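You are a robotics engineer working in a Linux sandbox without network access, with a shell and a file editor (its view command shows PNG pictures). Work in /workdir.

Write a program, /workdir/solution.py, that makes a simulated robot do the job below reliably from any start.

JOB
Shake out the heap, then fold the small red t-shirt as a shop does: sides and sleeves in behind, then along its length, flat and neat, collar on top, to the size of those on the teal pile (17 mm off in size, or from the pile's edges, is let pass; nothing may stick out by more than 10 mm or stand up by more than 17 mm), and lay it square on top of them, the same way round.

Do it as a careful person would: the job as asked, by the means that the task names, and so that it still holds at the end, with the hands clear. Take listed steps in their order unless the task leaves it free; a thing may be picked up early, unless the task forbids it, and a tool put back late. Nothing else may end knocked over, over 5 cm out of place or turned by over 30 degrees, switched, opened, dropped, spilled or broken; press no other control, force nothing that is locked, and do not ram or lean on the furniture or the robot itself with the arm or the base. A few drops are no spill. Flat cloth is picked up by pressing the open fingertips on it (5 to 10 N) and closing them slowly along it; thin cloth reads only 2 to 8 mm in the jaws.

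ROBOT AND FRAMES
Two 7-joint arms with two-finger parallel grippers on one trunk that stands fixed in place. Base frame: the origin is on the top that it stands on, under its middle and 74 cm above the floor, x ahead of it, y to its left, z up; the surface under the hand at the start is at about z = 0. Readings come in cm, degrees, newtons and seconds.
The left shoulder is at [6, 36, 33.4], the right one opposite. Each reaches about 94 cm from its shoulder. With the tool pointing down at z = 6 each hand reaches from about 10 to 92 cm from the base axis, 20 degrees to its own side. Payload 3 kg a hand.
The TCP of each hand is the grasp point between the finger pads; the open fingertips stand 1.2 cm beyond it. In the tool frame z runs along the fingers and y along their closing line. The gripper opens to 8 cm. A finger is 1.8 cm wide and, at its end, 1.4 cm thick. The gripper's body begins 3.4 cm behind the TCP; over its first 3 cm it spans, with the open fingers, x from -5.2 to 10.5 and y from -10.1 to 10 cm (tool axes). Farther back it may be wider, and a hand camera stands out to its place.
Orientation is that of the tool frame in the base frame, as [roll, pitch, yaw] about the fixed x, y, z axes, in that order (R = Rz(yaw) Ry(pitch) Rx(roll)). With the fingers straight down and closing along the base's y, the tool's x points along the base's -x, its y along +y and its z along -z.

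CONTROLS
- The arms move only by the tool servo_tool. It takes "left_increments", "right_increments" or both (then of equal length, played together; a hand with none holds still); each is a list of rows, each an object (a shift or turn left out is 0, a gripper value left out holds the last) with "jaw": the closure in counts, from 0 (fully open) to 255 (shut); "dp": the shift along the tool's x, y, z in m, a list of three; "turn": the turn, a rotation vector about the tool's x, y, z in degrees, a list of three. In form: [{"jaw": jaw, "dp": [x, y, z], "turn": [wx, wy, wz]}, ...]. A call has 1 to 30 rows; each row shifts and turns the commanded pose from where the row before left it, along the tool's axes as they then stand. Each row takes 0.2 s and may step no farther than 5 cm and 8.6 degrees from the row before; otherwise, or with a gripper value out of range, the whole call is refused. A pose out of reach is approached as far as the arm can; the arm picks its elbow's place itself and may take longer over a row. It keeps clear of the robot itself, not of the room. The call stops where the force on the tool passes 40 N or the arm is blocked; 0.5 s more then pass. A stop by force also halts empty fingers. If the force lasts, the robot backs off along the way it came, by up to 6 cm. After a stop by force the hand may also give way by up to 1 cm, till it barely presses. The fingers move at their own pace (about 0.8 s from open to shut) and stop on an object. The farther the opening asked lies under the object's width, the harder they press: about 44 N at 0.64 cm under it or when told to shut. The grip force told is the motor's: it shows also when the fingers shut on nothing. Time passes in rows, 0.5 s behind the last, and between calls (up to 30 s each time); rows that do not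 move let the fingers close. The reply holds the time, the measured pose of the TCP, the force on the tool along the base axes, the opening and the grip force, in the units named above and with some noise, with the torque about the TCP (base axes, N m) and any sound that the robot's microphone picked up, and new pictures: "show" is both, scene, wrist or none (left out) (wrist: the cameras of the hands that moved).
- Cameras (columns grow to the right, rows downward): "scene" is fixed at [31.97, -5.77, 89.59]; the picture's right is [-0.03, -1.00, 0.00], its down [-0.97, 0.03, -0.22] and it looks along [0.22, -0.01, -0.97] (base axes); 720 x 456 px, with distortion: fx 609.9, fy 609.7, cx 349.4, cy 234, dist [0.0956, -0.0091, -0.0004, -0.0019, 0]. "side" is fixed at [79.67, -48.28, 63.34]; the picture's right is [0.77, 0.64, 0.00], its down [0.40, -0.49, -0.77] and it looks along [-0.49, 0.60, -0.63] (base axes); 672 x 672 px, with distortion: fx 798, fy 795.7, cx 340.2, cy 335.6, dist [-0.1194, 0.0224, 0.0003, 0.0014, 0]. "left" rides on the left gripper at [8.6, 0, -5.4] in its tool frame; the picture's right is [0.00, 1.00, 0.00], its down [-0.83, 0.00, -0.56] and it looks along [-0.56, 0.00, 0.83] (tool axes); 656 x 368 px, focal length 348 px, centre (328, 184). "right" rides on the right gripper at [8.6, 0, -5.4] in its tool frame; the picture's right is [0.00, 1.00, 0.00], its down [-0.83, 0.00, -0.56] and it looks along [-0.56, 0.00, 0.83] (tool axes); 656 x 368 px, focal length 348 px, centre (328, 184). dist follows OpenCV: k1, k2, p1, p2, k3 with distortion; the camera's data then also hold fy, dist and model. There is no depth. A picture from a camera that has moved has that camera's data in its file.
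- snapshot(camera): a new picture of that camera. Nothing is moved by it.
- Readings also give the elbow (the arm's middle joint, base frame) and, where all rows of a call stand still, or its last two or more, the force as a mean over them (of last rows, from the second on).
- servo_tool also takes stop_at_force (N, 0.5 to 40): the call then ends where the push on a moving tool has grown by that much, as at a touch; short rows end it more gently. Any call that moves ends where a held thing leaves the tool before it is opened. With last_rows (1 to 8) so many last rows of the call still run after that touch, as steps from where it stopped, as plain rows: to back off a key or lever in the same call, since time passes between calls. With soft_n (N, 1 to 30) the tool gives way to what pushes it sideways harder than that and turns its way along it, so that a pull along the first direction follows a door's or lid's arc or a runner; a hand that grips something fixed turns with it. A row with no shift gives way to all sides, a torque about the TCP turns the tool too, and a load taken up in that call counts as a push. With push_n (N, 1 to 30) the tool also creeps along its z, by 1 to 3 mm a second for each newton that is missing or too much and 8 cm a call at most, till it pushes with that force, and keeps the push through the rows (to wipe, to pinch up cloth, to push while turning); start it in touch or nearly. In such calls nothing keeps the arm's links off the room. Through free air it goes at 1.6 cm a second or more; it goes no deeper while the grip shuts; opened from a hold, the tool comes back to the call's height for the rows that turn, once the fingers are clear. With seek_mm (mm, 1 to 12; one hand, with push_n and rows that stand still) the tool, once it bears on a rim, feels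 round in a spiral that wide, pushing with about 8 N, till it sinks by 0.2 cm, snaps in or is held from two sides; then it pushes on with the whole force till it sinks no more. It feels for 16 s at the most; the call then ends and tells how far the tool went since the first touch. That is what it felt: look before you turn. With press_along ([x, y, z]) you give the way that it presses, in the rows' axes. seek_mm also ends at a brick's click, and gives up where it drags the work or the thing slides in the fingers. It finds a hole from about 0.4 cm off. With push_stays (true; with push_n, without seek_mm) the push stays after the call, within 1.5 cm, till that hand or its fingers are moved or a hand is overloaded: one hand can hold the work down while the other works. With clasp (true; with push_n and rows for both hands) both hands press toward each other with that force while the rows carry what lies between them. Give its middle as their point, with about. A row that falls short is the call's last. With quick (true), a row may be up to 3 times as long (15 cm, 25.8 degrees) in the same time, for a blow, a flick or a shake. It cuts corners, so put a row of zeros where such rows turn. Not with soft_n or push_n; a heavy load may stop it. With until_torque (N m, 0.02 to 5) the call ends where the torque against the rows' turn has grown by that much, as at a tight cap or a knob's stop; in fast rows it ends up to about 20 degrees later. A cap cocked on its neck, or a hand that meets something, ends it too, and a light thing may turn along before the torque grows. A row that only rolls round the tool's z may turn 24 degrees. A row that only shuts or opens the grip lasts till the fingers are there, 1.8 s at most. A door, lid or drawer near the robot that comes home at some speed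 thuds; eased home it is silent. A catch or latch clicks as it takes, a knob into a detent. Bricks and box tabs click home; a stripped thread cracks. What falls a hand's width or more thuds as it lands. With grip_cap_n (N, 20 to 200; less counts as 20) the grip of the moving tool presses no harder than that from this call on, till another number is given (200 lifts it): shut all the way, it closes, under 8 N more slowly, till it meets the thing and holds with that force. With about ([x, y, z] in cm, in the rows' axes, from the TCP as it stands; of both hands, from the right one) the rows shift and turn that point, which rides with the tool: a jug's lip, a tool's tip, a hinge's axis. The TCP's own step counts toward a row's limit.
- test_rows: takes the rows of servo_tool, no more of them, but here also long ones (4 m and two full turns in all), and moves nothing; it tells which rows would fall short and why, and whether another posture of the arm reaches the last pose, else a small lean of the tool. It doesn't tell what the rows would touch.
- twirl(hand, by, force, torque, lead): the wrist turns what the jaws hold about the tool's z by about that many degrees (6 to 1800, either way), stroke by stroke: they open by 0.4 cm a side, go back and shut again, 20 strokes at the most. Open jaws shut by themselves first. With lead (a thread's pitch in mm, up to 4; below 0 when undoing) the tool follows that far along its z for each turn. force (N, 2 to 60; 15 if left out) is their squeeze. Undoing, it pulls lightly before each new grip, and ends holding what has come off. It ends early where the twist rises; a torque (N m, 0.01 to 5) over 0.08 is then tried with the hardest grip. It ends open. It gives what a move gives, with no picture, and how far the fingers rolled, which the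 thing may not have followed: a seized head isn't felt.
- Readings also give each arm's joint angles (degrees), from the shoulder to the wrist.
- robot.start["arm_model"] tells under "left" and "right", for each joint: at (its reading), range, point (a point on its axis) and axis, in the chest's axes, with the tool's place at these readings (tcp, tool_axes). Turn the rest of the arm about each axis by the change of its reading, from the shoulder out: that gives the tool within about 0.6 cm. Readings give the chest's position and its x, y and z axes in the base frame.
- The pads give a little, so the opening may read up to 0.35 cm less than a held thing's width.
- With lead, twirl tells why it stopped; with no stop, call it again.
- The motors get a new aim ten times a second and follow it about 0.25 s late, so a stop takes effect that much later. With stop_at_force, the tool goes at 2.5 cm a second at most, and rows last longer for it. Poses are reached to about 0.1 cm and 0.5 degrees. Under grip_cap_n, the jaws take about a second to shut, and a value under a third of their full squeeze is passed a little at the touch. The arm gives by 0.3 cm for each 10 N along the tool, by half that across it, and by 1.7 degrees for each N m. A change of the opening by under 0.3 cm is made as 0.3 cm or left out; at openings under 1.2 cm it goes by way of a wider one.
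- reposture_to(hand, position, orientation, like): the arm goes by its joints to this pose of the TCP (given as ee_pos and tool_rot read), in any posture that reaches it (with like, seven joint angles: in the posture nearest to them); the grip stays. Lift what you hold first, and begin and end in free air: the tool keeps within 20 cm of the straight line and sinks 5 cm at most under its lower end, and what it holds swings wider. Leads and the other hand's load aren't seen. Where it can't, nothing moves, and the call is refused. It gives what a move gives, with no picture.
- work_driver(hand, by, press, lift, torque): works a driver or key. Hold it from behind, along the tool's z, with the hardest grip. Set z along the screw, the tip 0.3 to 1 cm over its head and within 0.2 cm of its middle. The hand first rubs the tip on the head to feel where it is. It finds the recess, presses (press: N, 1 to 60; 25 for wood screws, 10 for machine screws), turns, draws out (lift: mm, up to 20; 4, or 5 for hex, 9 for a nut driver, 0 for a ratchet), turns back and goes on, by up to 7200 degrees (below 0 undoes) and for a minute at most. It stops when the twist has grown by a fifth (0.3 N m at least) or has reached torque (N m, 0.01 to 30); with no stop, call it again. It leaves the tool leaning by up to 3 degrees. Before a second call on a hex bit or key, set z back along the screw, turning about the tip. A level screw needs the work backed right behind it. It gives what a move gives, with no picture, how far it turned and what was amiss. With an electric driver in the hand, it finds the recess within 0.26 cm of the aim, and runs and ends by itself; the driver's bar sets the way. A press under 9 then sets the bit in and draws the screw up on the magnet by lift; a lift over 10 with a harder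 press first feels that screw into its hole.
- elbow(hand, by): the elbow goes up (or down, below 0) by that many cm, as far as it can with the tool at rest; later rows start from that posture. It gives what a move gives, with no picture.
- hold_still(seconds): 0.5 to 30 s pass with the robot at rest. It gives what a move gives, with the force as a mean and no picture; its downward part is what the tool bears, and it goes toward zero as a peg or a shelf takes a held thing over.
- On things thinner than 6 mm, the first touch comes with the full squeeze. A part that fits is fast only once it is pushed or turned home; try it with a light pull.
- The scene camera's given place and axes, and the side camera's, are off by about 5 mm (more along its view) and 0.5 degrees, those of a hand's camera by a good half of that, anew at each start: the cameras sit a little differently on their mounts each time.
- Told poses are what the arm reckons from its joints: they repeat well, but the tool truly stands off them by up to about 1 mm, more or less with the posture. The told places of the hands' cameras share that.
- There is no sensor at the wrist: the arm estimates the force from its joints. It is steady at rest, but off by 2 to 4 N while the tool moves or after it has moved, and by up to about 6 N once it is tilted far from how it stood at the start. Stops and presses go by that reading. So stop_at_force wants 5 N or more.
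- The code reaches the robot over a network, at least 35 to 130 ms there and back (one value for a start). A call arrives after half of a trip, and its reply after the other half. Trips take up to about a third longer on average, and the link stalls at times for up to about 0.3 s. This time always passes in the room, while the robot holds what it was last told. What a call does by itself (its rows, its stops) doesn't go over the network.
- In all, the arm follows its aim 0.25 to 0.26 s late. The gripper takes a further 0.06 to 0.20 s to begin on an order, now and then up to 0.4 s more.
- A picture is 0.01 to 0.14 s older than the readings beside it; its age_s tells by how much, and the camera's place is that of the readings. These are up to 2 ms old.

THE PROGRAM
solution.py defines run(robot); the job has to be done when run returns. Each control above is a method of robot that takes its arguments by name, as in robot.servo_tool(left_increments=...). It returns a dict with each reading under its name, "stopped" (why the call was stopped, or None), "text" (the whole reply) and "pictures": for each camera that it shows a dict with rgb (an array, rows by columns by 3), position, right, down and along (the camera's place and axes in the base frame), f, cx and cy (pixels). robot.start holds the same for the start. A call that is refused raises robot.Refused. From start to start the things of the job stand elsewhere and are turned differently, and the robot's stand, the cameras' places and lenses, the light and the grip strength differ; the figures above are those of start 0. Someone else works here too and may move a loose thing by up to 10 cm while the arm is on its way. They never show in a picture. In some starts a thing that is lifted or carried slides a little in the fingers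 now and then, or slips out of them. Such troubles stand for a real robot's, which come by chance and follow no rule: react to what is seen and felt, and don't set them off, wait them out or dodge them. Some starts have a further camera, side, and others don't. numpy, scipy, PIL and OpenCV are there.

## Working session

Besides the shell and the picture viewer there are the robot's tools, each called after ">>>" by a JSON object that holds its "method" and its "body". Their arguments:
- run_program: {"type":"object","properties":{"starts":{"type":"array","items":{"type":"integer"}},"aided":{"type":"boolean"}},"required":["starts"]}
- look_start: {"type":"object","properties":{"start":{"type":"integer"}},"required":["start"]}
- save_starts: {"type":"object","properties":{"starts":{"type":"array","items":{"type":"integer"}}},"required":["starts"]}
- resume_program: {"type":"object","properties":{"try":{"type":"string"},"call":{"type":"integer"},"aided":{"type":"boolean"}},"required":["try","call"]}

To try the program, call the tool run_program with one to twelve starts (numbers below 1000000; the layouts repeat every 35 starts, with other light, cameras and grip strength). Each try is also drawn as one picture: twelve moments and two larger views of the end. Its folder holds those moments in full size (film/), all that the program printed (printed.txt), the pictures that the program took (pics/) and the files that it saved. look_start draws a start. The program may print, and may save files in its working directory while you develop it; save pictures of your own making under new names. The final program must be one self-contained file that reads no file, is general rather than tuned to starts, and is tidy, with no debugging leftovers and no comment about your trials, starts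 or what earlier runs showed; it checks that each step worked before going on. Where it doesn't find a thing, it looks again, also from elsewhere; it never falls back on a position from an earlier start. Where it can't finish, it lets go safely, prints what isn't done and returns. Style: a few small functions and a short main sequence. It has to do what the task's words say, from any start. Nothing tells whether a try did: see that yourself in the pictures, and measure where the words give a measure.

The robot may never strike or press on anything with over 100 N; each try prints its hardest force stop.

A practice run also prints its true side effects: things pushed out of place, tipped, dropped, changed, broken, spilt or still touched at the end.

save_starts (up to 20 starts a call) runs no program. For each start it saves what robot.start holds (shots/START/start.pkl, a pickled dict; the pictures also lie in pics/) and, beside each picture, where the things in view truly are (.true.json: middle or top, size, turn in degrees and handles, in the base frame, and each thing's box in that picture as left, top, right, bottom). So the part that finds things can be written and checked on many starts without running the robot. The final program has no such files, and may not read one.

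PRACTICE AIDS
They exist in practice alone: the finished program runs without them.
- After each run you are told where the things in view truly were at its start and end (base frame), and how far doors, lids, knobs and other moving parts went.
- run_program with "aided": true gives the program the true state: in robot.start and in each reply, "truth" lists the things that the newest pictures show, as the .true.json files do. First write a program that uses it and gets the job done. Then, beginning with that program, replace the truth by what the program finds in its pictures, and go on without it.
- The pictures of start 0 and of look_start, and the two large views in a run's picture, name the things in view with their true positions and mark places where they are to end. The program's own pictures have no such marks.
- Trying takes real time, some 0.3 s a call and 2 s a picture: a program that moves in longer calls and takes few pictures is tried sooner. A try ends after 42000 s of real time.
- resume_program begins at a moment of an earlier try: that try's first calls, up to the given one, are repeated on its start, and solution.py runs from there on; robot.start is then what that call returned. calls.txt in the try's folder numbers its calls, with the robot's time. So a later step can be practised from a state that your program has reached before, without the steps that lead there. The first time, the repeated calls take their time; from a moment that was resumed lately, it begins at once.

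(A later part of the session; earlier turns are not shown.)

```bash
cd /workdir && cat src/e_plans.py src/f_hands.py
```

```text
# ---------------------------------------------------------------- the paths of each step
# The functions take a frame, or many at once, and give both ways of sharing the work between the hands.

HEM_INSET = 1.6  # how far from its corners the hem is held
HEM_HALF = HEM_CORNER[0] - HEM_INSET
GRIP_HALF = 7.0  # how far from its middle the hem is held once the sides are in
CARRY_HALF = 5.9  # the same for the packet's fold; held farther out, the sides swing out as it hangs
PACKET_BITE = 4.0  # so much of the fold goes between the fingers; with less, its inner layers slip out
SHORTER = 2.3  # the packet grows by this much as it hangs and is patted down
CREASE = 1.3  # the thick fold forms this far beyond the middle of the hands' way
PUT_DROP, PUT_ON, TAPER = 3.2, 0.7, (-0.1, 1.0)
Lay = namedtuple("Lay", "merit frame way next_way half")
FOLDING = 2  # the next way after the last lay; 0 and 1 are the ways to pick up the hem


def either_way(a, b, a_z, b_z, angle):
    """Paths with the left hand on a, and on b; a lies to the left of b, seen along the angle."""
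    return np.stack([facing_hands(a, b, a_z, b_z, wrap(angle)), facing_hands(b, a, b_z, a_z, wrap(angle + 180))])


def paired(frame, a, b, turn=0):
    """Paths through two lines of [u, v, z]; a lies to the left of b, seen along the frame after the turn."""
    return either_way(frame.at(a[:, :2]), frame.at(b[:, :2]), a[:, 2], b[:, 2], frame.angle + turn)


def abreast(frame, half, v, z):
    """Paths with the hands side by side, across the frame."""
    line = np.stack(np.broadcast_arrays(half, np.asarray(v, float), z), -1)
    return paired(frame, line, line * (-1, 1, 1))


def pick_paths(frame, half=HEM_HALF, v=0.6):
    """Up from the table and toward the middle."""
    paths = abreast(frame, half, v, np.array([0, 18, 40]))
    paths[..., :2] += np.array([0, 0.3, 0.7])[:, None, None] * (MIDDLE - paths[..., :2].mean(-2, keepdims=True))
    return paths


def lay_paths(frame, half):
    """Slanting down and backward, so that the cloth trails out along the frame, and one station for the way out."""
    return abreast(frame, half, (47.5, 32.4, 17.6, 6, 2.8, 0), (41, 27.4, 14.2, 2.6, 1, 8))


def arcs(grips, creases, way, arch, thickness, count, opening=3.5):
    """For each grip, the line of [u, v, z] from where the open fingers are set down, over its crease, and out again."""
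    turn = np.linspace(0, np.pi, count)[:, None]
    reach = ((creases - grips) @ way)[:, None, None]
    lines = np.concatenate([grips[:, None] + way * reach * (1 - np.cos(turn)), thickness + arch * reach * np.sin(turn)], -1)
    lines[:, 0] = np.c_[grips - opening / 2 * way, (0, 0)]
    return np.concatenate([lines, lines[:, -1:] + np.r_[4 * way, 5]], 1)


def side_fold_paths(frame, side, grips, width, thickness, *details):
    """The first grip is at the sleeve, the second at the hem, where the crease runs farther in."""
    creases = side * np.array([[width / 2 + TAPER[0], 0], [width / 2 - TAPER[1], 0]])
    return paired(frame, *arcs(grips, creases, np.array([-side, 0]), 0.75, thickness, *details), -90)


def single_paths(frame, line, room):
    """Paths of either hand alone through a line of [u, v, z], with its fingers closing across the frame."""
    xy = frame.at(line[:, :2])
    return np.stack([one_hand(hand, poses(xy, line[:, 2], wrap(frame.angle, middle_yaw(hand, xy.mean(0)), 180)), room)
                     for hand in BOTH])


def length_fold_paths(frame, grips, crease, *details):
    return paired(frame, *arcs(grips, np.array([0, crease]), np.array([0, 1]), 0.6, 2.2, *details))


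def transfer_paths(fold, bite, length, pile):
    """Up from the packet's fold, and down on the pile the other way, which turns the packet over.

    The hanging ends sweep in low over the pile's edge, so that they trail and do not double under.
    """
    hang, target = length - bite + 1.8, Frame(pile.frame.origin, pile.frame.angle + 180)
    up = np.array([(bite / 2 - 0.75, 0), (bite + 0.1 * hang, 5), (bite + hang / 2, 0.7 * hang), (bite + 0.6 * hang, hang + 8)])
    down = np.array([(-hang - 2, hang + 7), (-hang - 2.5, hang), (3.5 - hang, hang - 2.5), (-3, PUT_DROP + 0.6), (0, PUT_DROP)])
    down += length / 2 - bite + PUT_ON, PILE_TOP
    return abreast(fold, CARRY_HALF, *up.T), abreast(target, CARRY_HALF, *down.T)


def aimed(put, pile):
    """The way down to the pile, shifted and turned against the hands' tilt, as the cloth leaves tilted fingers aslant."""
    tilt, end = put[..., 4:].mean(1, keepdims=True), put[-1, :, :2].mean(0)
    turn = -0.1 * (tilt @ direction(pile.frame.angle + 90)).mean()
    xy = Frame(end, turn).at(Frame(end, 0).local(put[..., :2]))
    return poses(xy - 1.8 * np.radians(tilt), put[..., 2], put[..., 3] + turn, put[..., 4:])


def slide_paths(tray, shift, room):
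    """Paths on the tray's rim and their margins: each hand pushing from behind, then each hand pulling from ahead."""
    paths = []
    for (turn, tilt, inset, period), hand in product(((180, 20, 0.3, 360), (0, 0, 0.6, 180)), BOTH):
        side = wrap(tray.angle, heading(shift) + turn, 90)
        rim = tray.origin + (np.abs(direction(side - tray.angle + 90)) @ TRAY_HALF - inset) * direction(side)
        yaw = wrap(side + 180, middle_yaw(hand, rim + shift / 2), period)
        paths.append(one_hand(hand, poses(np.linspace(rim, rim + shift, 28), 1.6, yaw, -tilt * direction(side)), room))
    return paths, margins(np.array(paths), room._replace(pile_top=-1)).min(1)


def carrying(room):
    """The room for carrying the packet: its sides swing out if the hands point apart, and elbows if arms bend tightly."""
    return room._replace(least_roll=-4, least_toe=24, least_span=31)


def merits_of(paths, room):
    return eased(paths, room, -18)[1]


def spare_room(frames, outline, depth):
    return reduce(np.minimum, (lookup(depth, frames.at([point]))[..., 0] for point in outline))


def places_for(outline, room):
    """Rows of [x, y, angle], spread over the table, where an outline lies on free wood and the hands come near its foot."""
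    grid = np.stack(np.meshgrid(np.arange(10, 80, 2.5), np.arange(-60, 60, 2.5), np.arange(-180, 180, 10)), -1)
    grid = CHANCE.permutation(grid.reshape(-1, 3))
    spare = spare_room(frames_of(grid), outline, np.minimum(room.free_depth, room.table_depth))
    grid = grid[spare >= min(0.5, np.sort(spare)[-150])]
    near = margins(abreast(frames_of(grid), HEM_HALF, (2.2,), 0), room).max((0, 2))
    return grid[near >= min(-10, np.sort(near)[-50])][:600]


def tray_shifts(pile, room):
    """The shifts of the tray that a hand can make and undo, none first, each with its cost and the pile and room after it."""
    yield np.zeros(2), 0, pile, room
    for distance, turn in product((7, 14, 21), (0, 90, 180, 270)):
        shift = distance * direction(pile.frame.angle + turn)
        there = Frame(pile.frame.origin + shift, pile.frame.angle)
        reach = min(slide_paths(pile.frame, shift, room)[1].max(), slide_paths(there, -shift, room)[1][:2].max())
        if reach > LEAST_MERIT and spare_room(there, TRAY, np.minimum(room.table_depth + 2, room.feet_depth)) > 0:
            yield (shift, 1 + 0.1 * distance - 0.3 * min(reach, 0), pile._replace(frame=there),
                   room_round(room.table, Box(there, pile.width + 1, pile.length + 1)))


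def helpful_shift(pile, room, rate):
    """The shift of the tray, mostly none, after which the pile and the room get the best rating."""
    best, chosen = -np.inf, None
    for shift, cost, *after in tray_shifts(pile, room):
        merit = min(rate(*after), 0) if best < -cost else -np.inf
        if merit - cost > best and (chosen is None or merit > LEAST_MERIT):
            best, chosen = merit - cost, shift
    return chosen


def best_put(pile, room):
    """With the tray slid to suit: how well either way of holding the packet lays it on the pile, the shift and the room."""
    options = []
    for shift, cost, there, other in tray_shifts(pile, room):
        put = transfer_paths(there.frame, PACKET_BITE, pile.length - SHORTER, there)[1]
        options.append((merits_of(put, carrying(other)) - cost, shift, other))
    return max(options, key=lambda option: min(option[0].max(), LEAST_MERIT))


def room_beside(fold, pile, room):
    """By how much a hand that slides the tray has room between it and the packet."""
    packet = trace(np.array([(-0.5, 0), (0.5, 0), (0.5, 1), (-0.5, 1), (-0.5, 0)]) * pile[1:], 4)
    return spare_room(fold, packet, -room.tray_depth) - 7


def fold_merits(frames, pile, room, put, shift, put_room):
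    """How well the arms can fold a shirt that lies in these frames and take it to the pile."""
    crease = NECK_SIDE[1] - pile.length + SHORTER
    fold = Frame(frames.at((0, crease)), frames.angle)
    steps = [length_fold_paths(frames, np.array([(GRIP_HALF, 2), (-GRIP_HALF, 2)]), crease - CREASE, 2)]
    for side in SIDES:
        steps.append(side_fold_paths(frames, side, np.array([(22.5, 29.5), (14.5, 1.5)]) * (side, 1), pile.width, 1, 2))
    lift = merits_of(transfer_paths(fold, PACKET_BITE, pile.length - SHORTER, pile)[0][..., ::3, :, :], carrying(put_room))
    transfer = np.minimum(lift.T, np.where(put == put.max(), np.inf, put)).max(-1)
    if shift.any():
        transfer = np.minimum(transfer, room_beside(fold, pile, put_room))
    merits = np.array([transfer] + [merits_of(paths, room).max(0) for paths in steps])
    return 0.8 * merits.min(0) + 0.2 * merits.mean(0)


def best_lays(room, outline, half, rate):
    """The best frame for each way to lay the shirt and each way to go on; `rate` gives their spare room and later merits."""
    grid = places_for(outline, room)
    for scatter in (2, 1, 0.5, 0):
        (spare, sequels), laying = rate(frames_of(grid)), merits_of(lay_paths(frames_of(grid), half), room)[:, None]
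        merits = 0.8 * np.minimum(np.minimum(laying, sequels), spare) + 0.1 * (laying + sequels + np.minimum(spare, 4))
        best = grid[merits.argmax(-1)]
        grid = (best + scatter * np.vstack([np.zeros(3), CHANCE.normal(0, (1, 1, 3), (24, 3))])[:, None, None]).reshape(-1, 3)
    return [Lay(merits[index].max(), Frame(best[index][:2], best[index][2]), *index, half)
            for index in np.ndindex(best.shape[:2])]


def lays_by_hem(pile, room):
    """Where the shirt can be laid flat by its hem: to be taken up afresh, and to be folded."""
    outline = np.minimum(SHIRT, SHOULDER[1])  # the collar may stand out over the table's edge
    put = best_put(pile, room)
    room = room._replace(tray_depth=room.tray_depth + 0.5)  # the cloth does not land just where it should

    def rate(frames):
        spare = [spare_room(frames, SHIRT * (1, 1.05), room.free_depth) - 1, spare_room(frames, outline, room.table_depth),
                 spare_room(frames, SHIRT, room.table_depth) / 3 + 1.7]
        return np.min(spare, 0), np.vstack([merits_of(pick_paths(frames), room), fold_merits(frames, pile, room, *put)])

    lays = best_lays(room, outline[::3], HEM_HALF + 0.5, rate)
    return [lay for lay in lays if lay.next_way != FOLDING], [lay for lay in lays if lay.next_way == FOLDING]


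def lays_to_spread(room):
    """Where the shirt can be laid by its sleeves so that both hands then reach its hem."""
    outline = trace(np.array([(-21, 0), (21, 0), (15, 12), (15, 34), (-15, 34), (-15, 12), (-21, 0)]), 4)
    depth = np.minimum(room.free_depth, room.table_depth + 1)

    def rate(frames):
        spare = np.minimum(spare_room(frames, outline, depth), spare_room(frames, [(-12, 44), (12, 44)], depth) / 2 + 4)
        return spare, merits_of(pick_paths(Frame(frames.at((0, 27)), frames.angle + 180)), room)

    return best_lays(room, outline, 23, rate)


# ---------------------------------------------------------------- handling cloth

def approach(rig, station, opening, hands=BOTH):
    """Bring the empty hands down to a station from the roomiest place above it."""
    apart, shifts = station[:, :2] - station[::-1, :2], np.vstack([(0, 0), 5 * direction(np.arange(0, 360, 45))])
    above = np.array([moved(station, shift) for shift in shifts])
    above[..., :2] += np.clip(30 - norm(apart), 0, 4)[:, None] * unit(apart)
    above[..., 2] += 15
    above = eased(np.where(np.isin(BOTH, hands)[:, None], above, station), rig.room)[0]
    costs = 0.1 * norm(shifts) + 0.02 * norm(above[..., 4:]).sum(1)
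    rig.jump(above[np.argmax(np.minimum(margins(above, rig.room), 4) - costs)])
    if lookup(rig.room.tray_depth, station[hands, :2]).max() > -20:
        rig.go(moved(station, z=station[:, 2] + 5), hands=hands, opening=opening)
        rig.go(station, hands=hands, step=0.9)
    else:
        rig.go(moved(station, z=station[:, 2] + 3), station, hands=hands, opening=opening)


def press(rig, hands):
    """Press the fingertips down until they sink no farther."""
    for rows in (7, 4, 6, 6, 6):
        here = rig.station()
        rig.play([here] * rows, hands, push_n=7)
        if (here - rig.station())[:, 2].max() < 0.15:
            return


def pinch(rig, station, opening, toward, clear=1.0, hands=BOTH, down_to=np.inf, least=EMPTY_GAP):
    """Press the open fingertips on the cloth at a station and close them along it; tells whether they hold it.

    While they close, the hands shift by half the opening times `toward`: one finger then stands still.
    """
    start = station.copy()
    start[hands, :3] -= clear * tool_axes(start)[hands, 2]
    approach(rig, start, opening, hands)
    press(rig, hands)
    here, shut = rig.station(), np.linspace(0, 1, 7)
    here[:, 2] = np.minimum(here[:, 2], down_to + 0.015 * norm(here[:, 4:]))
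    path = [moved(here, k * opening / 2 * toward) for k in np.r_[shut, 1, 1, 1]]
    rig.play(path, hands, dict(enumerate(opening * (1 - shut))))
    for _ in range(3):
        rig.play([moved(rig.station(), z=here[:, 2] + 1)], hands, {0: 0})
        if not rig.now["stopped"]:
            break
    if rig.gaps(hands).min() > least:
        return True
    let_go(rig, -toward, 1, hands=hands)
    return False


def let_go(rig, way, sweep, opening=2.4, hands=BOTH):
    """Open the fingers the way that the cloth is to fall, sweep on to lay its edge over, and rise."""
    here = rig.station()
    steps = [(k * opening / 2, 0) for k in (0.33, 0.67, 1)]
    steps += [(opening / 2 + k * sweep, z) for k, z in ((0.3, 0), (0.65, 0), (1, 0.2), (1.3, 1.5), (1.3, 5), (1.3, 8))]
    path = [moved(here, shift * way, here[:, 2] + z) for shift, z in steps]
    for _ in range(3):
        rig.play(path, hands, dict(enumerate(np.linspace(rig.gaps(hands).max(), opening, 4)[1:])))
        if rig.gaps(hands).min() > opening - 0.5 or not rig.is_at(here, hands):
            break
    if not rig.is_at(path[-1], hands):
        with suppress(Trouble):
            rig.go(path[-1], hands=hands, opening=opening)
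    require(rig.gaps(hands).min() > opening - 0.5, "the fingers do not open")


def shake_and_lay(rig, lay, sweep):
    """Pull the hanging shirt taut between the hands, shake it, and lay it down."""
    half = min(norm(np.diff(rig.station()[:, :2], axis=0))[0] / 2, lay.half - 1)
    spots = [abreast(lay.frame, np.r_[half, [lay.half] * 3], v + np.array([0, 0, -5, 5]), 47)[lay.way]
             for v in (40, 29, 18)]
    slack, taut = best_of(spots, rig.room, (0.4, 0.2, 0))[:2]
    rig.travel(slack, 47)
    rig.raise_elbows(BOTH, 9)
    rig.go(taut, step=0.5, stop_at_force=5)
    rig.check_hold()
    here = rig.station()
    flick = np.r_[5 * direction(lay.frame.angle), 2, 0, 0, 0]
    half = norm(np.diff(here[:, :2], axis=0))[0] / 2 - (0.5 if rig.now["stopped"] else 0.1)
    here[:, :2] = here[:, :2].mean(0) + half * unit(here[:, :2] - here[:, :2].mean(0))
    rig.play([here + k * flick for k in (0, 1, -1, 1, -1, 0, 0, 0)], quick=True)
    rig.check_hold()
    rig.go(eased(lay_paths(lay.frame, half)[lay.way, :-1], rig.room)[0], step=3.5)
    rig.check_hold()
    let_go(rig, -direction(lay.frame.angle), sweep, 4)


def spread_by_tips(rig, mask, tried, inset, lay):
    """Take the shirt by two far tips and lay it out, which lets its hem fall free; tells whether it was laid."""
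    pairs, worth = far_tips(mask, tried)
    paths = [path for a, b in pairs for path in pick_paths(Frame((a + b) / 2, heading(a - b) - 90), norm(a - b) / 2 - inset, 0)]
    if not paths or merits_of(np.array(paths), rig.room).max() < -2:
        fetch(rig, mask)
        return False
    path = best_of(paths, rig.room, np.repeat(2 * worth + CHANCE.normal(0, 0.5, len(worth)), 2))
    if not pinch(rig, path[0], 3.5, np.array([0.1, 0]), clear=3):
        return False
    rig.go(path[1:])
    shake_and_lay(rig, lay, 0)
    return True


def fold_over(rig, path, way, opening):
    """Pinch the cloth at the start of a path, carry it over and lay it down; tells whether the fingers got hold of it."""
    if not pinch(rig, path[0], opening, way):
        return False
    rig.go(path[1:-1], step=1.6)
    rig.check_hold()
    let_go(rig, way, 2)
    return True


def alone(frame, line, room):
    """The better hand's path through a line of [u, v, z], and that hand."""
    paths, merits = eased(single_paths(frame, np.asarray(line, float), room), room)
    merits += 0.15 * np.minimum(arm_gaps(paths).min(1), WIDE_GAP)
    hand = int(np.argmax(merits - 0.02 * np.abs(norm(frame.at(line[0][:2]) - SHOULDERS[:, :2]) - 50)))
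    return paths[hand], (hand,)


def fetch(rig, mask):
    """Carry the shirt with one hand to a free place."""
    room = rig.room
    spot, goal = MAP_XY.reshape(-1, 2)[(depth_in(mask) + np.minimum(np.abs(room.tray_depth), 6)).argmax()], free_spot(room)
    top, far = room.pile_top * (lookup(room.tray_depth, spot) > -4), norm(goal - spot)
    line = [(0, 0, top), (0, far / 3, 42), (0, far - 6, 42), (0, far + 6, 4)]
    path, hands = alone(Frame(spot, heading(goal - spot)), line, room)
    if pinch(rig, moved(path[0], z=path[0, :, 2] - top), 4, np.array([0.1, 0]), 3.5 + top, hands):
        rig.go(path[1:], hands=hands)
        let_go(rig, unit(goal - spot), 0, 5, hands)


def pat(rig, frame, lines, z, opening=2.0, spacing=4.0):
    """Press the cloth down to the height z, spot by spot along a polyline of [u, v]."""
    spots = trace(lines, spacing)[:, ::-1] * MIRROR
    path, hands = alone(Frame(frame.origin, frame.angle + 90), np.pad(spots, ((0, 0), (0, 1))), rig.room._replace(pile_top=-1))
    path[..., 4:] = path[norm(path[..., 4:]).sum(1).argmax(), :, 4:]
    approach(rig, moved(path[0], z=np.maximum(path[0, :, 2], z + 3.5)), opening, hands)
    for first in range(0, len(path), 6):
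        rig.go(moved(rig.station(), z=z + 3.5), moved(path[first], z=z + 3.5), hands=hands)
        path[..., 3:] = rig.station()[:, 3:]
        rig.play([moved(spot, z=z + up) for spot in path[first:first + 6] for up in (3.5, 0.8, 0, 0, 3.5)], hands)
        require(not rig.now["stopped"], "the patting was cut short")


def slide_tray(rig, shift, may_pull):
    """Slide the tray along one of its axes by pressing on its rim, and look where it has gone."""
    before, shirt = look_at_tray(rig, rig.pile.frame)
    outline = rig.pile.frame.local(MAP_XY[np.abs(depth_in(shirt)) < CELL])
    paths, found = slide_paths(before, shift, rig.room)
    choice = np.argmax(np.minimum(found, 0) + 0.01 * found - np.repeat((0, 3 if may_pull else np.inf), 2))
    path, hands = paths[choice], (choice % 2,)
    approach(rig, path[0], 8, hands)
    pressing = dict(push_n=10, press_along=(-tool_axes(path[0, hands[0]])[:, 2]).tolist())
    rig.play([rig.station()] * 8, hands, **pressing)
    rig.play(rig.station() + path - path[0], hands, **pressing)
    rig.tray_shift += shift
    rig.go(moved(rig.station(), z=16), hands=hands)
    after, shirt = look_at_tray(rig, Frame(before.origin + 0.75 * shift, before.angle))
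    rig.tray_shift += after.origin - before.origin - shift
    frame = Frame(after.at(before.local(rig.pile.frame.origin)), rig.pile.frame.angle + after.angle - before.angle)
    rig.pile = rig.pile._replace(frame=fitted(shirt, frame, outline))
    rig.room = room_round(rig.room.table, rig.pile)
```

```bash
cd /workdir && cat src/g_steps.py; ls runs | tail -30
```

```text
# ---------------------------------------------------------------- the steps of the job

Plans = namedtuple("Plans", "spread regrip fold")
NO_POINTS = np.zeros((0, 2))
ATTEMPTS = 12  # at the whole job
PATIENCE = 3600  # seconds after which no further attempt is begun
ROUNDS = 10  # of shaking and laying in each attempt
LEAST_SPAN = 17.8  # a sleeve that reaches out less far is tucked under
ROUNDING = 0.5  # the pile's rounded edges make it look smaller by this much
COLLAR_TIPS = 0.7  # they stand out beyond the shoulders by the shirt's cut


def look_round(rig):
    """Find the table, the pile and the red shirt's mask, and take the shirt off the pile if it lies there."""
    for aside in (0, 8, -4, 0):
        pictures = survey(rig, aside)
        table = find_table(pictures) if rig.room.table is None else rig.room.table
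        pictures = [balanced(picture, table) for picture in pictures]
        teal, red = (patch_in(pictures, test, 3.5, table) for test in (is_teal, is_red))
        if area(red) < 60:
            continue
        if area(teal) > 320 or (area(teal) > 200 and depth_in(teal)[red].max() < -3):
            survey_hook(pictures)
            rig.room = room_round(table, box_round(teal, 0))
            if area(red) < 500:  # a heap is tall, and seems larger than it is unless it is seen from behind as well
                with suppress(Trouble):
                    pictures += opposite_views(rig, np.r_[MAP_XY[red].mean(0), 0], 0, 48, 20)
            return red_patch(pictures, table)
        if aside or rig.pile is not None:
            rig.room = room_round(table, box_round(teal | red, 0))
            fetch(rig, red)
    raise Trouble("the red shirt and the pile are not both in view")


def make_plans(rig):
    """Where to lay the shirt; None if the tray first had to be slid out of the way."""
    found = []

    def rate(pile, room):
        found.append(lays_by_hem(pile, room))
        return max(lay.merit for lay in found[-1][1]) + 0.5

    rig.pile = look_at_pile(rig)
    shift = helpful_shift(rig.pile, rig.room, rate)
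    regrips, folds = found[0]
    note("plan", None, value=(max(lay.merit for lay in folds), shift))
    if shift.any():
        slide_tray(rig, shift, may_pull=True)
        return None
    if max(lay.merit for lay in folds) < 3 * LEAST_MERIT:
        raise NoRoom("there is no room on the table where both arms can fold the shirt")
    plan_hook(rig.room, rig.pile, (regrips, folds))
    return Plans(lays_to_spread(rig.room), regrips, folds)


def pile_has_moved(rig):
    return norm(rig.pile.frame.origin - MAP_XY[rig.room.tray_depth > 0].mean(0)) > 2


def promise(lay, plans, face_down=False):
    """The merit of a lay with those that follow; the last has to turn the shirt over, so that its sleeves fall outward."""
    if face_down:
        sequel = max(promise(later, plans) for later in plans.regrip if later.way != lay.next_way)
        return min(lay.merit, sequel) - 0.8
    return min(lay.merit, plans.fold[1 - lay.next_way].merit) + 0.05 * lay.merit


def next_hem_lay(picks, face_down, plans):
    """The way to pick the hem and the lay to put it down; changing the way turns the shirt over."""
    options = [(min(picks[1 - lay.way] + 1, lay.merit) + 0.6, 1 - lay.way, lay) for lay in plans.fold if not face_down]
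    for lay, way in product(plans.regrip, BOTH):
        options.append((min(picks[way] + 1, promise(lay, plans, face_down == (way == lay.way))), way, lay))
    return max(options, key=lambda option: option[0] + 0.01 * option[2].merit)[1:]


def lies_face_down(rig, frame, mask):
    collar = Frame(frame.at((0, max(collar_of(mask, frame, rig.room), NECK_SIDE[1]))), frame.angle)
    pictures = opposite_views(rig, np.r_[collar.at((0, -5)), 0], frame.angle, 32, 15)
    note("neck", pictures, frame=tuple(collar), value=neckline_contrast(pictures, collar, 0.4))
    facing_hook(frame, neckline_contrast(pictures, collar, 0.4) < 1.1)
    return neckline_contrast(pictures, collar, 0.4) < 1.1


def look_at_spread(rig, frame):
    """The frame and mask of the shirt that was just laid, and how far its sleeves reach out; None for that if it is askew."""
    pictures, mask = close_look(rig, frame, 23, 0.3, 62)
    outline = BODY[lookup(rig.room.table_depth, frame.at(BODY)) > 1]
    frame = fitted(mask, frame, outline)
    spans = np.array([side * cuff_of(mask, frame, side)[0] for side in SIDES])
    note("flat", pictures, mask=mask, frame=tuple(frame), value=(misfit_of(mask, frame, outline), spans, bounds_of(mask, frame)[:, 1]))
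    flat = misfit_of(mask, frame, outline) < 1.2 and collar_of(mask, frame, rig.room) > NECK[1] + 0.2
    return frame, mask, spans if flat else None


def shake_out(rig):
    """Shake the shirt and lay it until it lies flat and face down where it can be folded; returns its frame and mask."""
    plans, face_down, tried, misses = None, None, NO_POINTS, 0
    for count in range(ROUNDS):
        mask = look_round(rig)
        if plans is None or pile_has_moved(rig):
            plans = make_plans(rig)
        if plans is None:
            continue
        hem, width, misfit = find_hem(mask, tried)
        note("survey", SURVEY, mask=mask, value=(misfit, width))
        if misfit > CHANCE.uniform(1.3, 1.8):
            lay = max(plans.spread, key=lambda lay: promise(lay, plans) if count < 2 else lay.merit + CHANCE.uniform(0, 1.5))
            face_down, misses = None, misses + 1
            if spread_by_tips(rig, mask, tried, 0.4 + 1.2 * misses, lay):
                tried, misses = rig.station()[:, :2], 0
            continue
        paths, picks = eased(pick_paths(hem, width / 2 - HEM_INSET), rig.room)
        if picks.max() < LEAST_MERIT:
            tried, face_down = paths[0, 0, :, :2], None
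            continue
        way, lay = next_hem_lay(picks, face_down, plans)
        note("hem", None, value=(picks, way, lay.way, lay.next_way, lay.frame))
        if not pinch(rig, paths[way, 0], 3.2, direction(hem.angle)):
            continue
        rig.go(paths[way, 1:])
        shake_and_lay(rig, lay, 2 * (way != lay.way))
        tried, face_down = rig.station()[:, :2] if misfit > 1 else NO_POINTS, None
        frame, mask, spans = look_at_spread(rig, lay.frame)
        if spans is None:
            continue
        tried, face_down = NO_POINTS, lies_face_down(rig, frame, mask)
        if face_down and lay.next_way == FOLDING and spans.min() > LEAST_SPAN:
            return frame, mask
    raise Trouble("the shirt does not come to lie flat")


def fold_side(rig, frame, mask, side):
    """Fold one side and its sleeve in over the back; returns the new mask."""
    thickness = np.array([1.5 + 0.6 * (side < 0), 1.5])[:, None, None]  # the second sleeve comes to lie on the first
    for bite in (2.2, 2.6, 3.0):
        mask = mask & (rig.room.tray_depth < -2.5)
        hem = edge_of(mask, frame, (side * 12, 10), (0, -1))[1]
        corner = edge_of(mask, frame, (0, hem + 2.5), (side, 0))
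        grips = np.array([cuff_of(mask, frame, side) - (side * (bite + 0.6), 1), corner - (side * bite, 1.1)])
        path = best_of(side_fold_paths(frame, side, grips, rig.pile.width, thickness, 9, bite + 1.2), rig.room)
        folded = fold_over(rig, path, direction(frame.angle - 90 * side), bite + 1.2)
        pictures, mask = close_look(rig, frame, 21, 0.5, 60)
        if folded:
            break
    edges = np.array([edge_of(mask, frame, (0, v), (side, 0))[0] for v in (4, 12, 20, 28, 36)])
    note("side", pictures, mask=mask, frame=tuple(frame), value=edges)
    require(np.abs(side * edges - rig.pile.width / 2).max() < 2.5, "a side is not folded in straight")
    return mask


def fold_length(rig, frame, mask):
    """Fold the hem up to the collar; returns the frame of the fold and the packet's length."""
    pile = rig.pile
    for bite in (2.4, 2.8, 3.2):
        frame, _ = centred(mask, frame, np.arange(4, 38, 3))
        grips = np.array([edge_of(mask, frame, (side * GRIP_HALF, 10), (0, -1)) + (0, bite) for side in SIDES])
        end = collar_of(mask, frame, rig.room)
        crease = end - pile.length + SHORTER
        path = best_of(length_fold_paths(frame, grips, crease - CREASE, 9, bite + 1.2), rig.room)
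        if fold_over(rig, path, direction(frame.angle), bite + 1.2):
            break
        _, mask = close_look(rig, frame, 21, 0.5, 60)
    pictures, mask = close_look(rig, frame, crease + pile.length / 2, 1.2, 42)
    frame, widths = centred(mask, frame, crease + np.linspace(0.15, 0.75, 7) * pile.length)
    start, top = bounds_of(mask, frame)[:, 1]
    note("length", pictures, mask=mask, frame=tuple(frame), value=(widths, top - end, start - crease, end - start))
    require(max(abs(widths.max() - pile.width), abs(start - crease), top - end - 2.5) < 2, "the packet has the wrong size")
    return Frame(frame.at((0, start)), frame.angle), end - start


def bring_pile_in_reach(rig, fold, length):
    """Look where the pile is now, and slide its tray if the hands cannot lay the packet on it there."""
    def rate(pile, room):
        merit = merits_of(np.concatenate(transfer_paths(fold, PACKET_BITE, length, pile), 1), carrying(room)).max()
        return merit if pile is rig.pile else min(merit, room_beside(fold, pile, room))

    rig.pile = look_at_pile(rig)
    if pile_has_moved(rig):
        rig.room = room_round(rig.room.table, rig.pile)
        rig.pile = look_at_pile(rig)
    for _ in range(2):
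        shift = helpful_shift(rig.pile, rig.room, rate)
        note("plan", None, value=(rate(rig.pile, rig.room), shift))
        if not shift.any():
            return
        slide_tray(rig, shift, may_pull=True)
        rig.pile = look_at_pile(rig)


def stack(rig, fold, length):
    """Take the packet by all layers of its fold and lay it on the pile, collar up."""
    room, rig.room = rig.room, carrying(rig.room)
    for bite, down_to, least in ((PACKET_BITE, 0.8, 0.55), (PACKET_BITE + 0.4, 0.7, 0.5), (PACKET_BITE + 0.4, 0.7, 0.3)):
        lift, put = transfer_paths(fold, bite, length, rig.pile)
        path = best_of(np.concatenate([lift, put], 1), rig.room, least=LEAST_MERIT - 2)
        lift, put = np.split(path, [lift.shape[1]])
        if pinch(rig, lift[0], bite + 1.5, direction(fold.angle), 2.2, BOTH, down_to, least):
            break
    else:
        raise Trouble("the fingers do not get hold of the packet")
    put = aimed(put, rig.pile)
    probe(rig, "pinched")
    rig.go(lift[1:], step=2)
    rig.travel(put[0], lift[-1, 0, 2], step=2)
    probe(rig, "over")
    rig.check_hold()
    rig.go(put[1:], step=1.6)
    rig.check_hold()
    probe(rig, "put")
    let_go(rig, -direction(rig.pile.frame.angle), 0, 3)
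    rig.room = room


def flatten(rig):
    """Pat the shirt on the pile down."""
    lines = [(8, 7), (8, -9), (4, -9), (4, 7), (0, 5), (0, -8), (-4, -9), (-4, 7), (-8, 7), (-8, -9)]
    with suppress(Trouble):  # the last check tells whether it lies flat
        pat(rig, rig.pile.frame, lines, PILE_TOP + 1.5)


def check_stack(rig, strict):
    """Measure the shirt on the pile against what is let pass; if strict, with a margin for errors of measurement."""
    (frame, *size), (most_off, most_turn) = rig.pile, (1.55, 5.5) if strict else (1.7, 8)
    pictures, mask = close_look(rig, frame, 0, PILE_TOP + 1.2, 42)
    bounds, (own, _) = bounds_of(mask, frame), centred(mask, frame, np.arange(-8, 7))
    off = bounds - np.outer((-0.5, 0.5), np.add(size, ROUNDING))
    bare = patch_in(pictures, is_teal, PILE_TOP - 1, rig.room.tray_depth > 0) & (depth_in(mask) < -1.7)
    square = area(bare) < 4 and np.abs(off).max() < most_off and abs(own.angle - frame.angle) < most_turn
    out = np.abs(bounds_of(mask, own) - edges_of(mask, own))
    collar = Frame(frame.at((bounds[:, 0].mean(), bounds[1, 1])), frame.angle)
    note("pile", pictures, mask=mask, frame=tuple(frame), value=(off.ravel(), out.ravel(), own.angle - frame.angle, unevenness(pictures, mask, frame), neckline_contrast(pictures, collar, PILE_TOP + 1.6)))
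    require(square, "the shirt is not square on the pile")
    require(np.abs(off[1] - off[0]).max() < most_off, "the shirt is not of the pile's size")
    require((out < [[1, 1], [1, 1 + COLLAR_TIPS]]).all(), "a part of the shirt sticks out")
    require(unevenness(pictures, mask, frame) < 1.5, "a part of the shirt stands up")
    require(neckline_contrast(pictures, collar, PILE_TOP + 1.6) > 0.9, "the collar is not on top")


def put_tray_back(rig):
    """Push the tray back to where it stood, if it was slid away."""
    for _ in range(4):
        if norm(rig.tray_shift) < 2:
            return
        way = direction(wrap(rig.pile.frame.angle, heading(-rig.tray_shift), 90))
        slide_tray(rig, -(rig.tray_shift @ way) * way, may_pull=False)
    require(norm(rig.tray_shift) < 4, "the tray is not back in its place")


def set_down(rig):
    """Put whatever the hands still hold on the table, and take them clear of it."""
    here, hands = rig.station(), tuple(hand for hand in BOTH if EMPTY_GAP < rig.gaps()[hand] < 1.5)
    if hands and here[hands, 2].min() > 14:
        low = moved(here, free_spot(rig.room) - here[hands, :2].mean(0), 14)
        with suppress(Trouble):
            rig.go(eased(low[None], rig.room)[0], hands=hands if norm(here[0, :2] - here[1, :2]) > 50 else BOTH, step=3)
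    if hands:
        let_go(rig, np.zeros(2), 0, 4, hands)
    rig.jump(HOME)


def do_job(rig, strict):
    frame, mask = shake_out(rig)
    for side in SIDES:
        mask = fold_side(rig, frame, mask, side)
    fold, length = fold_length(rig, frame, mask)
    bring_pile_in_reach(rig, fold, length)
    stack(rig, fold, length)
    flatten(rig)
    put_tray_back(rig)
    check_stack(rig, strict)


def run(robot):
    rig = Rig(robot)
    for attempt in range(ATTEMPTS):
        try:
            do_job(rig, strict=attempt < 2)
            print("The red shirt lies folded on the pile.")
            return
        except (Trouble, robot.Refused) as trouble:
            print("Setback:", trouble)
            note("setback", None, value=str(trouble))
            with suppress(Trouble, robot.Refused):
                set_down(rig)
            if isinstance(trouble, NoRoom) or rig.now["clock"] > PATIENCE:
                break
    print("Not done: the red shirt does not lie neatly folded on the pile.")
    try:
        put_tray_back(rig)
    except (Trouble, robot.Refused):
        print("Not done: the tray is not back in its place.")
049_start322
049_start323
049_start324
049_start325
049_start326
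050_start13
051_start327
051_start339
051_start340
051_start341
051_start342
051_start343
051_start344
051_start345
051_start346
051_start347
051_start348
051_start349
052_start328
052_start329
052_start330
052_start331
052_start332
052_start333
052_start334
052_start335
052_start336
052_start337
052_start338
052_start377
```

```bash
cd /workdir && cat dev/t72.py; echo ------; cat dev/ver.py; echo ------; cat dev/t71.py | head -60; echo -----; cat dev/t70.py | head -60; nproc
```

```text
exec(open('/workdir/dev/t66.py').read().rsplit("if __name__==",1)[0])
END={319:(25.8,16.5,167),327:(50.8,39.4,107),342:(40.5,48.4,106),344:(46.3,42.9,108),345:(57.6,14,95),340:(55.8,34.7,86),348:(56.9,18.8,71),331:(32.2,16.5,130),334:(55.9,0,72),377:(40.6,50.4,108)}
END.update({int(k):eval(v) for k,v in (x.split('=') for x in sys.argv[2:])})
C=[(d,pics(d)[-2:]) for r in sys.argv[1].split(',') for d in sorted(glob.glob(f'/workdir/runs/{r}_start*')) if 'Not done' not in open(d+'/printed.txt').read()]
if '052' in sys.argv[1]: C+=[(d,[d+'/pics/%d_left.png'%k for k in (n,n+2)]) for d,n in (('runs/052_start333',278),('runs/052_start333',636),('runs/051_start349',321),('runs/051_start346',280))]
for d,F in C:
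    s=int(d.split('start')[1]); T=np.load(f'data/table{s%35}.npy'); V=[balanced(pic(f),T) for f in F]; opposite_views=lambda *a:V; t=END.get(s)
    rig.pile=Box(Frame(np.array(t[:2]),t[2]+90) if t else teal(s),18.4,22.4); rig.room=room_round(T,rig.pile)
    try: check_stack(rig,True); e='ok'
    except Trouble as x: e=x
    v=M['value']; print(s,'off',v[0],'out',v[1],'turn %.1f up %.1f neck %.1f'%v[2:],e,flush=True)
------
"""ver.py RUN [starts]: measure the end state from the last two pictures against the true pile"""
exec(open('/workdir/dev/v.py').read().split("if __name")[0])
import json,os
def pics(d): return sorted(glob.glob(d+'/pics/*.png'),key=lambda f:int(os.path.basename(f).split('_')[0]))
def pic(f):
    j=json.load(open(f[:-4]+'.json')); p={k:np.asarray(j[k]) for k in ("position","right","down","along","f","cx","cy")}; p['rgb']=cv2.imread(f)[:,:,::-1].copy(); return p
def teal(s):
    d=pickle.load(open(f'/workdir/data/s{s%35}.pkl','rb')); top=max([x for x in d['truth'] if 'teal' in x['name']],key=lambda x:x['centre'][2]); return Frame(np.array(top['centre'][:2]),top['yaw']+90)
def measure(P,s,frame,label):
    T=np.load(f'/workdir/data/table{s%35}.npy'); P=aligned([balanced(p,T) for p in P],is_red,5.4,T); mask=red_patch(P,T,5.4)
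    b,e=bounds_of(mask,frame),edges_of(mask,frame); off=b-np.outer((-.5,.5),(18.9,22.9)); un=unevenness(P,mask,frame)
    print(label,'size',b[1]-b[0]-(18.9,22.9),'edges',off.ravel(),'out',np.abs(b-e).ravel(),'up %.1f'%un,'turn %.0f'%(box_round(mask,frame.angle).frame.angle-frame.angle))
    im=top(dict(frame=tuple(frame),pictures=P,truth=None),10,(-15,15),(-16,16),5.6,mark=False); cv2.rectangle(im,(150-94,160-114),(150+94,160+114),(0,255,255),1); cv2.putText(im,label,(3,14),0,0.5,(0,0,0),1); return im
if __name__=='__main__':
    ims=[]; o=dict(x.split('=') for x in sys.argv[2:] if '=' in x)
    for d in sorted(glob.glob(f'/workdir/runs/{sys.argv[1]}_start*')):
        s=int(d.split('start')[1]); t=eval(o[str(s)]) if str(s) in o else None
        if 'Not done' in open(d+'/printed.txt').read(): continue
        ims.append(measure([pic(f) for f in pics(d)[-2:]],s,Frame(np.array(t[:2]),t[2]+90) if t else teal(s),str(s)))
    sheet(ims,6)
------
exec(open('/workdir/dev/t70.py').read().rsplit("if __name__==",1)[0])
d='/workdir/runs/052_start333/pics/'; T=np.load('data/table18.npy')
class R: pass
rig=R(); S=poses(np.array([[42, 20], [42, -20]]), 47, 0, np.array([-45, 0]))
def jump(goal):
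    aside = np.array([parked(hand, rig.room, goal[None, 1 - hand]) for hand in BOTH])
    plans = [plan for hand in BOTH for plan in ([(hand, goal), (1 - hand, goal)], [(1 - hand, aside), (hand, goal), (1 - hand, goal)],[(hand, HOME), (1 - hand, aside), (hand, goal), (1 - hand, goal)])]
    print('goal',goal.round().tolist(),margins(goal[None],rig.room),'aside',aside[:,:2].ravel())
    for b in (4,6,10): print('  berth',b,*['%s %.0f %s;'%([h for h,_ in plan],crowding(S,plan,b),gaps_of(S,plan).min(1).round()) for plan in sorted(plans, key=lambda plan: 2 * len(plan) + crowding(S, plan,b))[:4]])
rig.jump=jump; rig.go=lambda *a,**k:None; let_go=lambda *a:None
def pinch(rig,station,opening,toward,clear=1,hands=BOTH):
    start=station.copy(); start[hands,:3]-=clear*tool_axes(start)[hands,2]; print('hands',hands); approach(rig,start,opening,hands); return True
for n in (643,755):
    P=[balanced(pic(glob.glob(d+'%d_*.png'%(n+k))[0]),T) for k in (0,1,4,5,8,9)]; t,r=(patch_in(P,test,3.5,T) for test in (is_teal,is_red))
    if n==643: rig.room=room_round(T,box_round(t|r,0)); fetch(rig,r); continue
    rig.room=room_round(T,box_round(t,0)); mask=red_patch(P,T); hem,w,mf=find_hem(mask,NO_POINTS); print(area(r),hem,w,mf)
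    paths,picks=eased(pick_paths(hem,w/2-HEM_INSET),rig.room); print(picks)
    for way in BOTH: pinch(rig,paths[way,0],3.2,None)
-----
exec(open('/workdir/dev/ver.py').read().split("if __name__==")[0])
import re
def gaps_of(station,moves):
    out=[]
    for hand, goal in moves:
        path = np.linspace(station, np.where(np.arange(2)[:, None] == hand, goal, station), 11)[1:]
        out.append(gap_between(*(arm_at(side, path[:, side], EMPTY_ROOM)[0] for side in BOTH))); station = path[-1]
    return np.array(out)
if __name__=='__main__':
  G=[]
  for f in sorted(glob.glob('runs/03[4-9]*/log.txt')+glob.glob('runs/04*/log.txt')):
    p=None
    for l in open(f):
        if not l.startswith('#'): continue
        q=np.array([eval(x) for x in re.findall(r' [lr] (\[[^\]]*\])',l)])
        if p is not None and ' repos ' in l:
            h=np.abs(q-p).sum(1).argmax(); g=gaps_of(p,[(h,q)])[0]; bad=' None [' not in l; sv=abs(p[1-h,4]+45)<1 and abs(p[1-h,2]-47)<1; G.append((g[:-1].min(),g[-1],bad,sv))
            if bad: print(f[5:18],l.split()[0],h,p[h].round(),g.round())
        p=q
  G=np.array(G)
  for sv in (0,1):
    for a,b in ((-99,-4),(-4,-2),(-2,0),(0,2),(2,4),(4,7),(7,999)):
        m=(G[:,:2].min(1)>=a)&(G[:,:2].min(1)<b)&(G[:,3]==sv); print('survey' if sv else 'other',a,b,m.sum(),int(G[m,2].sum()))
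  d='/workdir/runs/052_start333/pics/'; T=np.load('data/table18.npy')
  class R: pass
  rig=R(); S=poses(np.array([[42, 20], [42, -20]]), 47, 0, np.array([-45, 0]))
  def jump(goal):
    aside = np.array([parked(hand, rig.room, goal[None, 1 - hand]) for hand in BOTH])
    plans = [plan for hand in BOTH for plan in ([(hand, goal), (1 - hand, goal)], [(1 - hand, aside), (hand, goal), (1 - hand, goal)],[(hand, HOME), (1 - hand, aside), (hand, goal), (1 - hand, goal)])]
    print('goal',goal.round().tolist(),margins(goal[None],rig.room))
    for plan in sorted(plans, key=lambda plan: 2 * len(plan) + crowding(S, plan))[:3]: print([h for h,_ in plan],round(crowding(S,plan),1),gaps_of(S,plan).min(1))
  rig.jump=jump; rig.go=lambda *a,**k:print('go',np.round(a[0]).tolist(),margins(np.reshape(a[0],(-1,2,6)),rig.room)) if np.ndim(a[0])==3 else None; let_go=lambda *a:None
  def pinch(rig,station,opening,toward,clear,hands):
    start=station.copy(); start[hands,:3]-=clear*tool_axes(start)[hands,2]; print('hands',hands); approach(rig,start,opening,hands); return True
  for n in (643,659,675):
    P=[balanced(pic(glob.glob(d+'%d_*.png'%(n+k))[0]),T) for k in (0,1,4,5,8,9)]; t,r=(patch_in(P,test,3.5,T) for test in (is_teal,is_red)); rig.room=room_round(T,box_round(t|r,0)); fetch(rig,r)
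2
```

```bash
cd /workdir && for d in runs/052_*; do echo "== $d"; cat $d/printed.txt | cut -c1-200; tail -1 $d/calls.txt | cut -c1-160; done; ls runs/052_start333 | head
```

```text
== runs/052_start328
Setback: there is no room on the table where both arms can fold the shirt
Not done: the red shirt does not lie neatly folded on the pile.
24 65.9 s reposture_to
== runs/052_start329
The red shirt lies folded on the pile.
315 592.2 s snapshot
== runs/052_start330
The red shirt lies folded on the pile.
194 405.2 s snapshot
== runs/052_start331
Setback: the arms have no room for the next move
The red shirt lies folded on the pile.
652 1151.7 s snapshot
== runs/052_start332
The red shirt lies folded on the pile.
195 393.9 s snapshot
== runs/052_start333
Setback: a part of the shirt sticks out
Setback: a part of the shirt stands up
Setback: a move was cut short: stopped (right hand): the arm was blocked; the commanded pose is now the measured one
Setback: a move was cut short: stopped (right hand): the arm was blocked; the commanded pose is now the measured one
Setback: a move was cut short: stopped in row 5 (right hand): the force on the tool passed its limit at 44 N (the readings are from after the stop) (hand on the other arm); the commanded pose is now t
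Setback: a move was cut short: stopped (right hand): the force on the tool passed its limit at 40 N (the readings are from after the stop); the commanded pose is now the measured one
Not done: the red shirt does not lie neatly folded on the pile.
712 1283.7 s reposture_to
== runs/052_start334
Setback: the arms have no room for the next move
The red shirt lies folded on the pile.
597 1083.2 s snapshot
== runs/052_start335
The red shirt lies folded on the pile.
204 395.0 s snapshot
== runs/052_start336
The red shirt lies folded on the pile.
200 389.1 s snapshot
== runs/052_start337
The red shirt lies folded on the pile.
197 410.6 s snapshot
== runs/052_start338
The red shirt lies folded on the pile.
194 390.4 s snapshot
== runs/052_start377
The red shirt lies folded on the pile.
357 680.5 s snapshot
calls.txt
film
film.png
pics
printed.txt
solution.py
```

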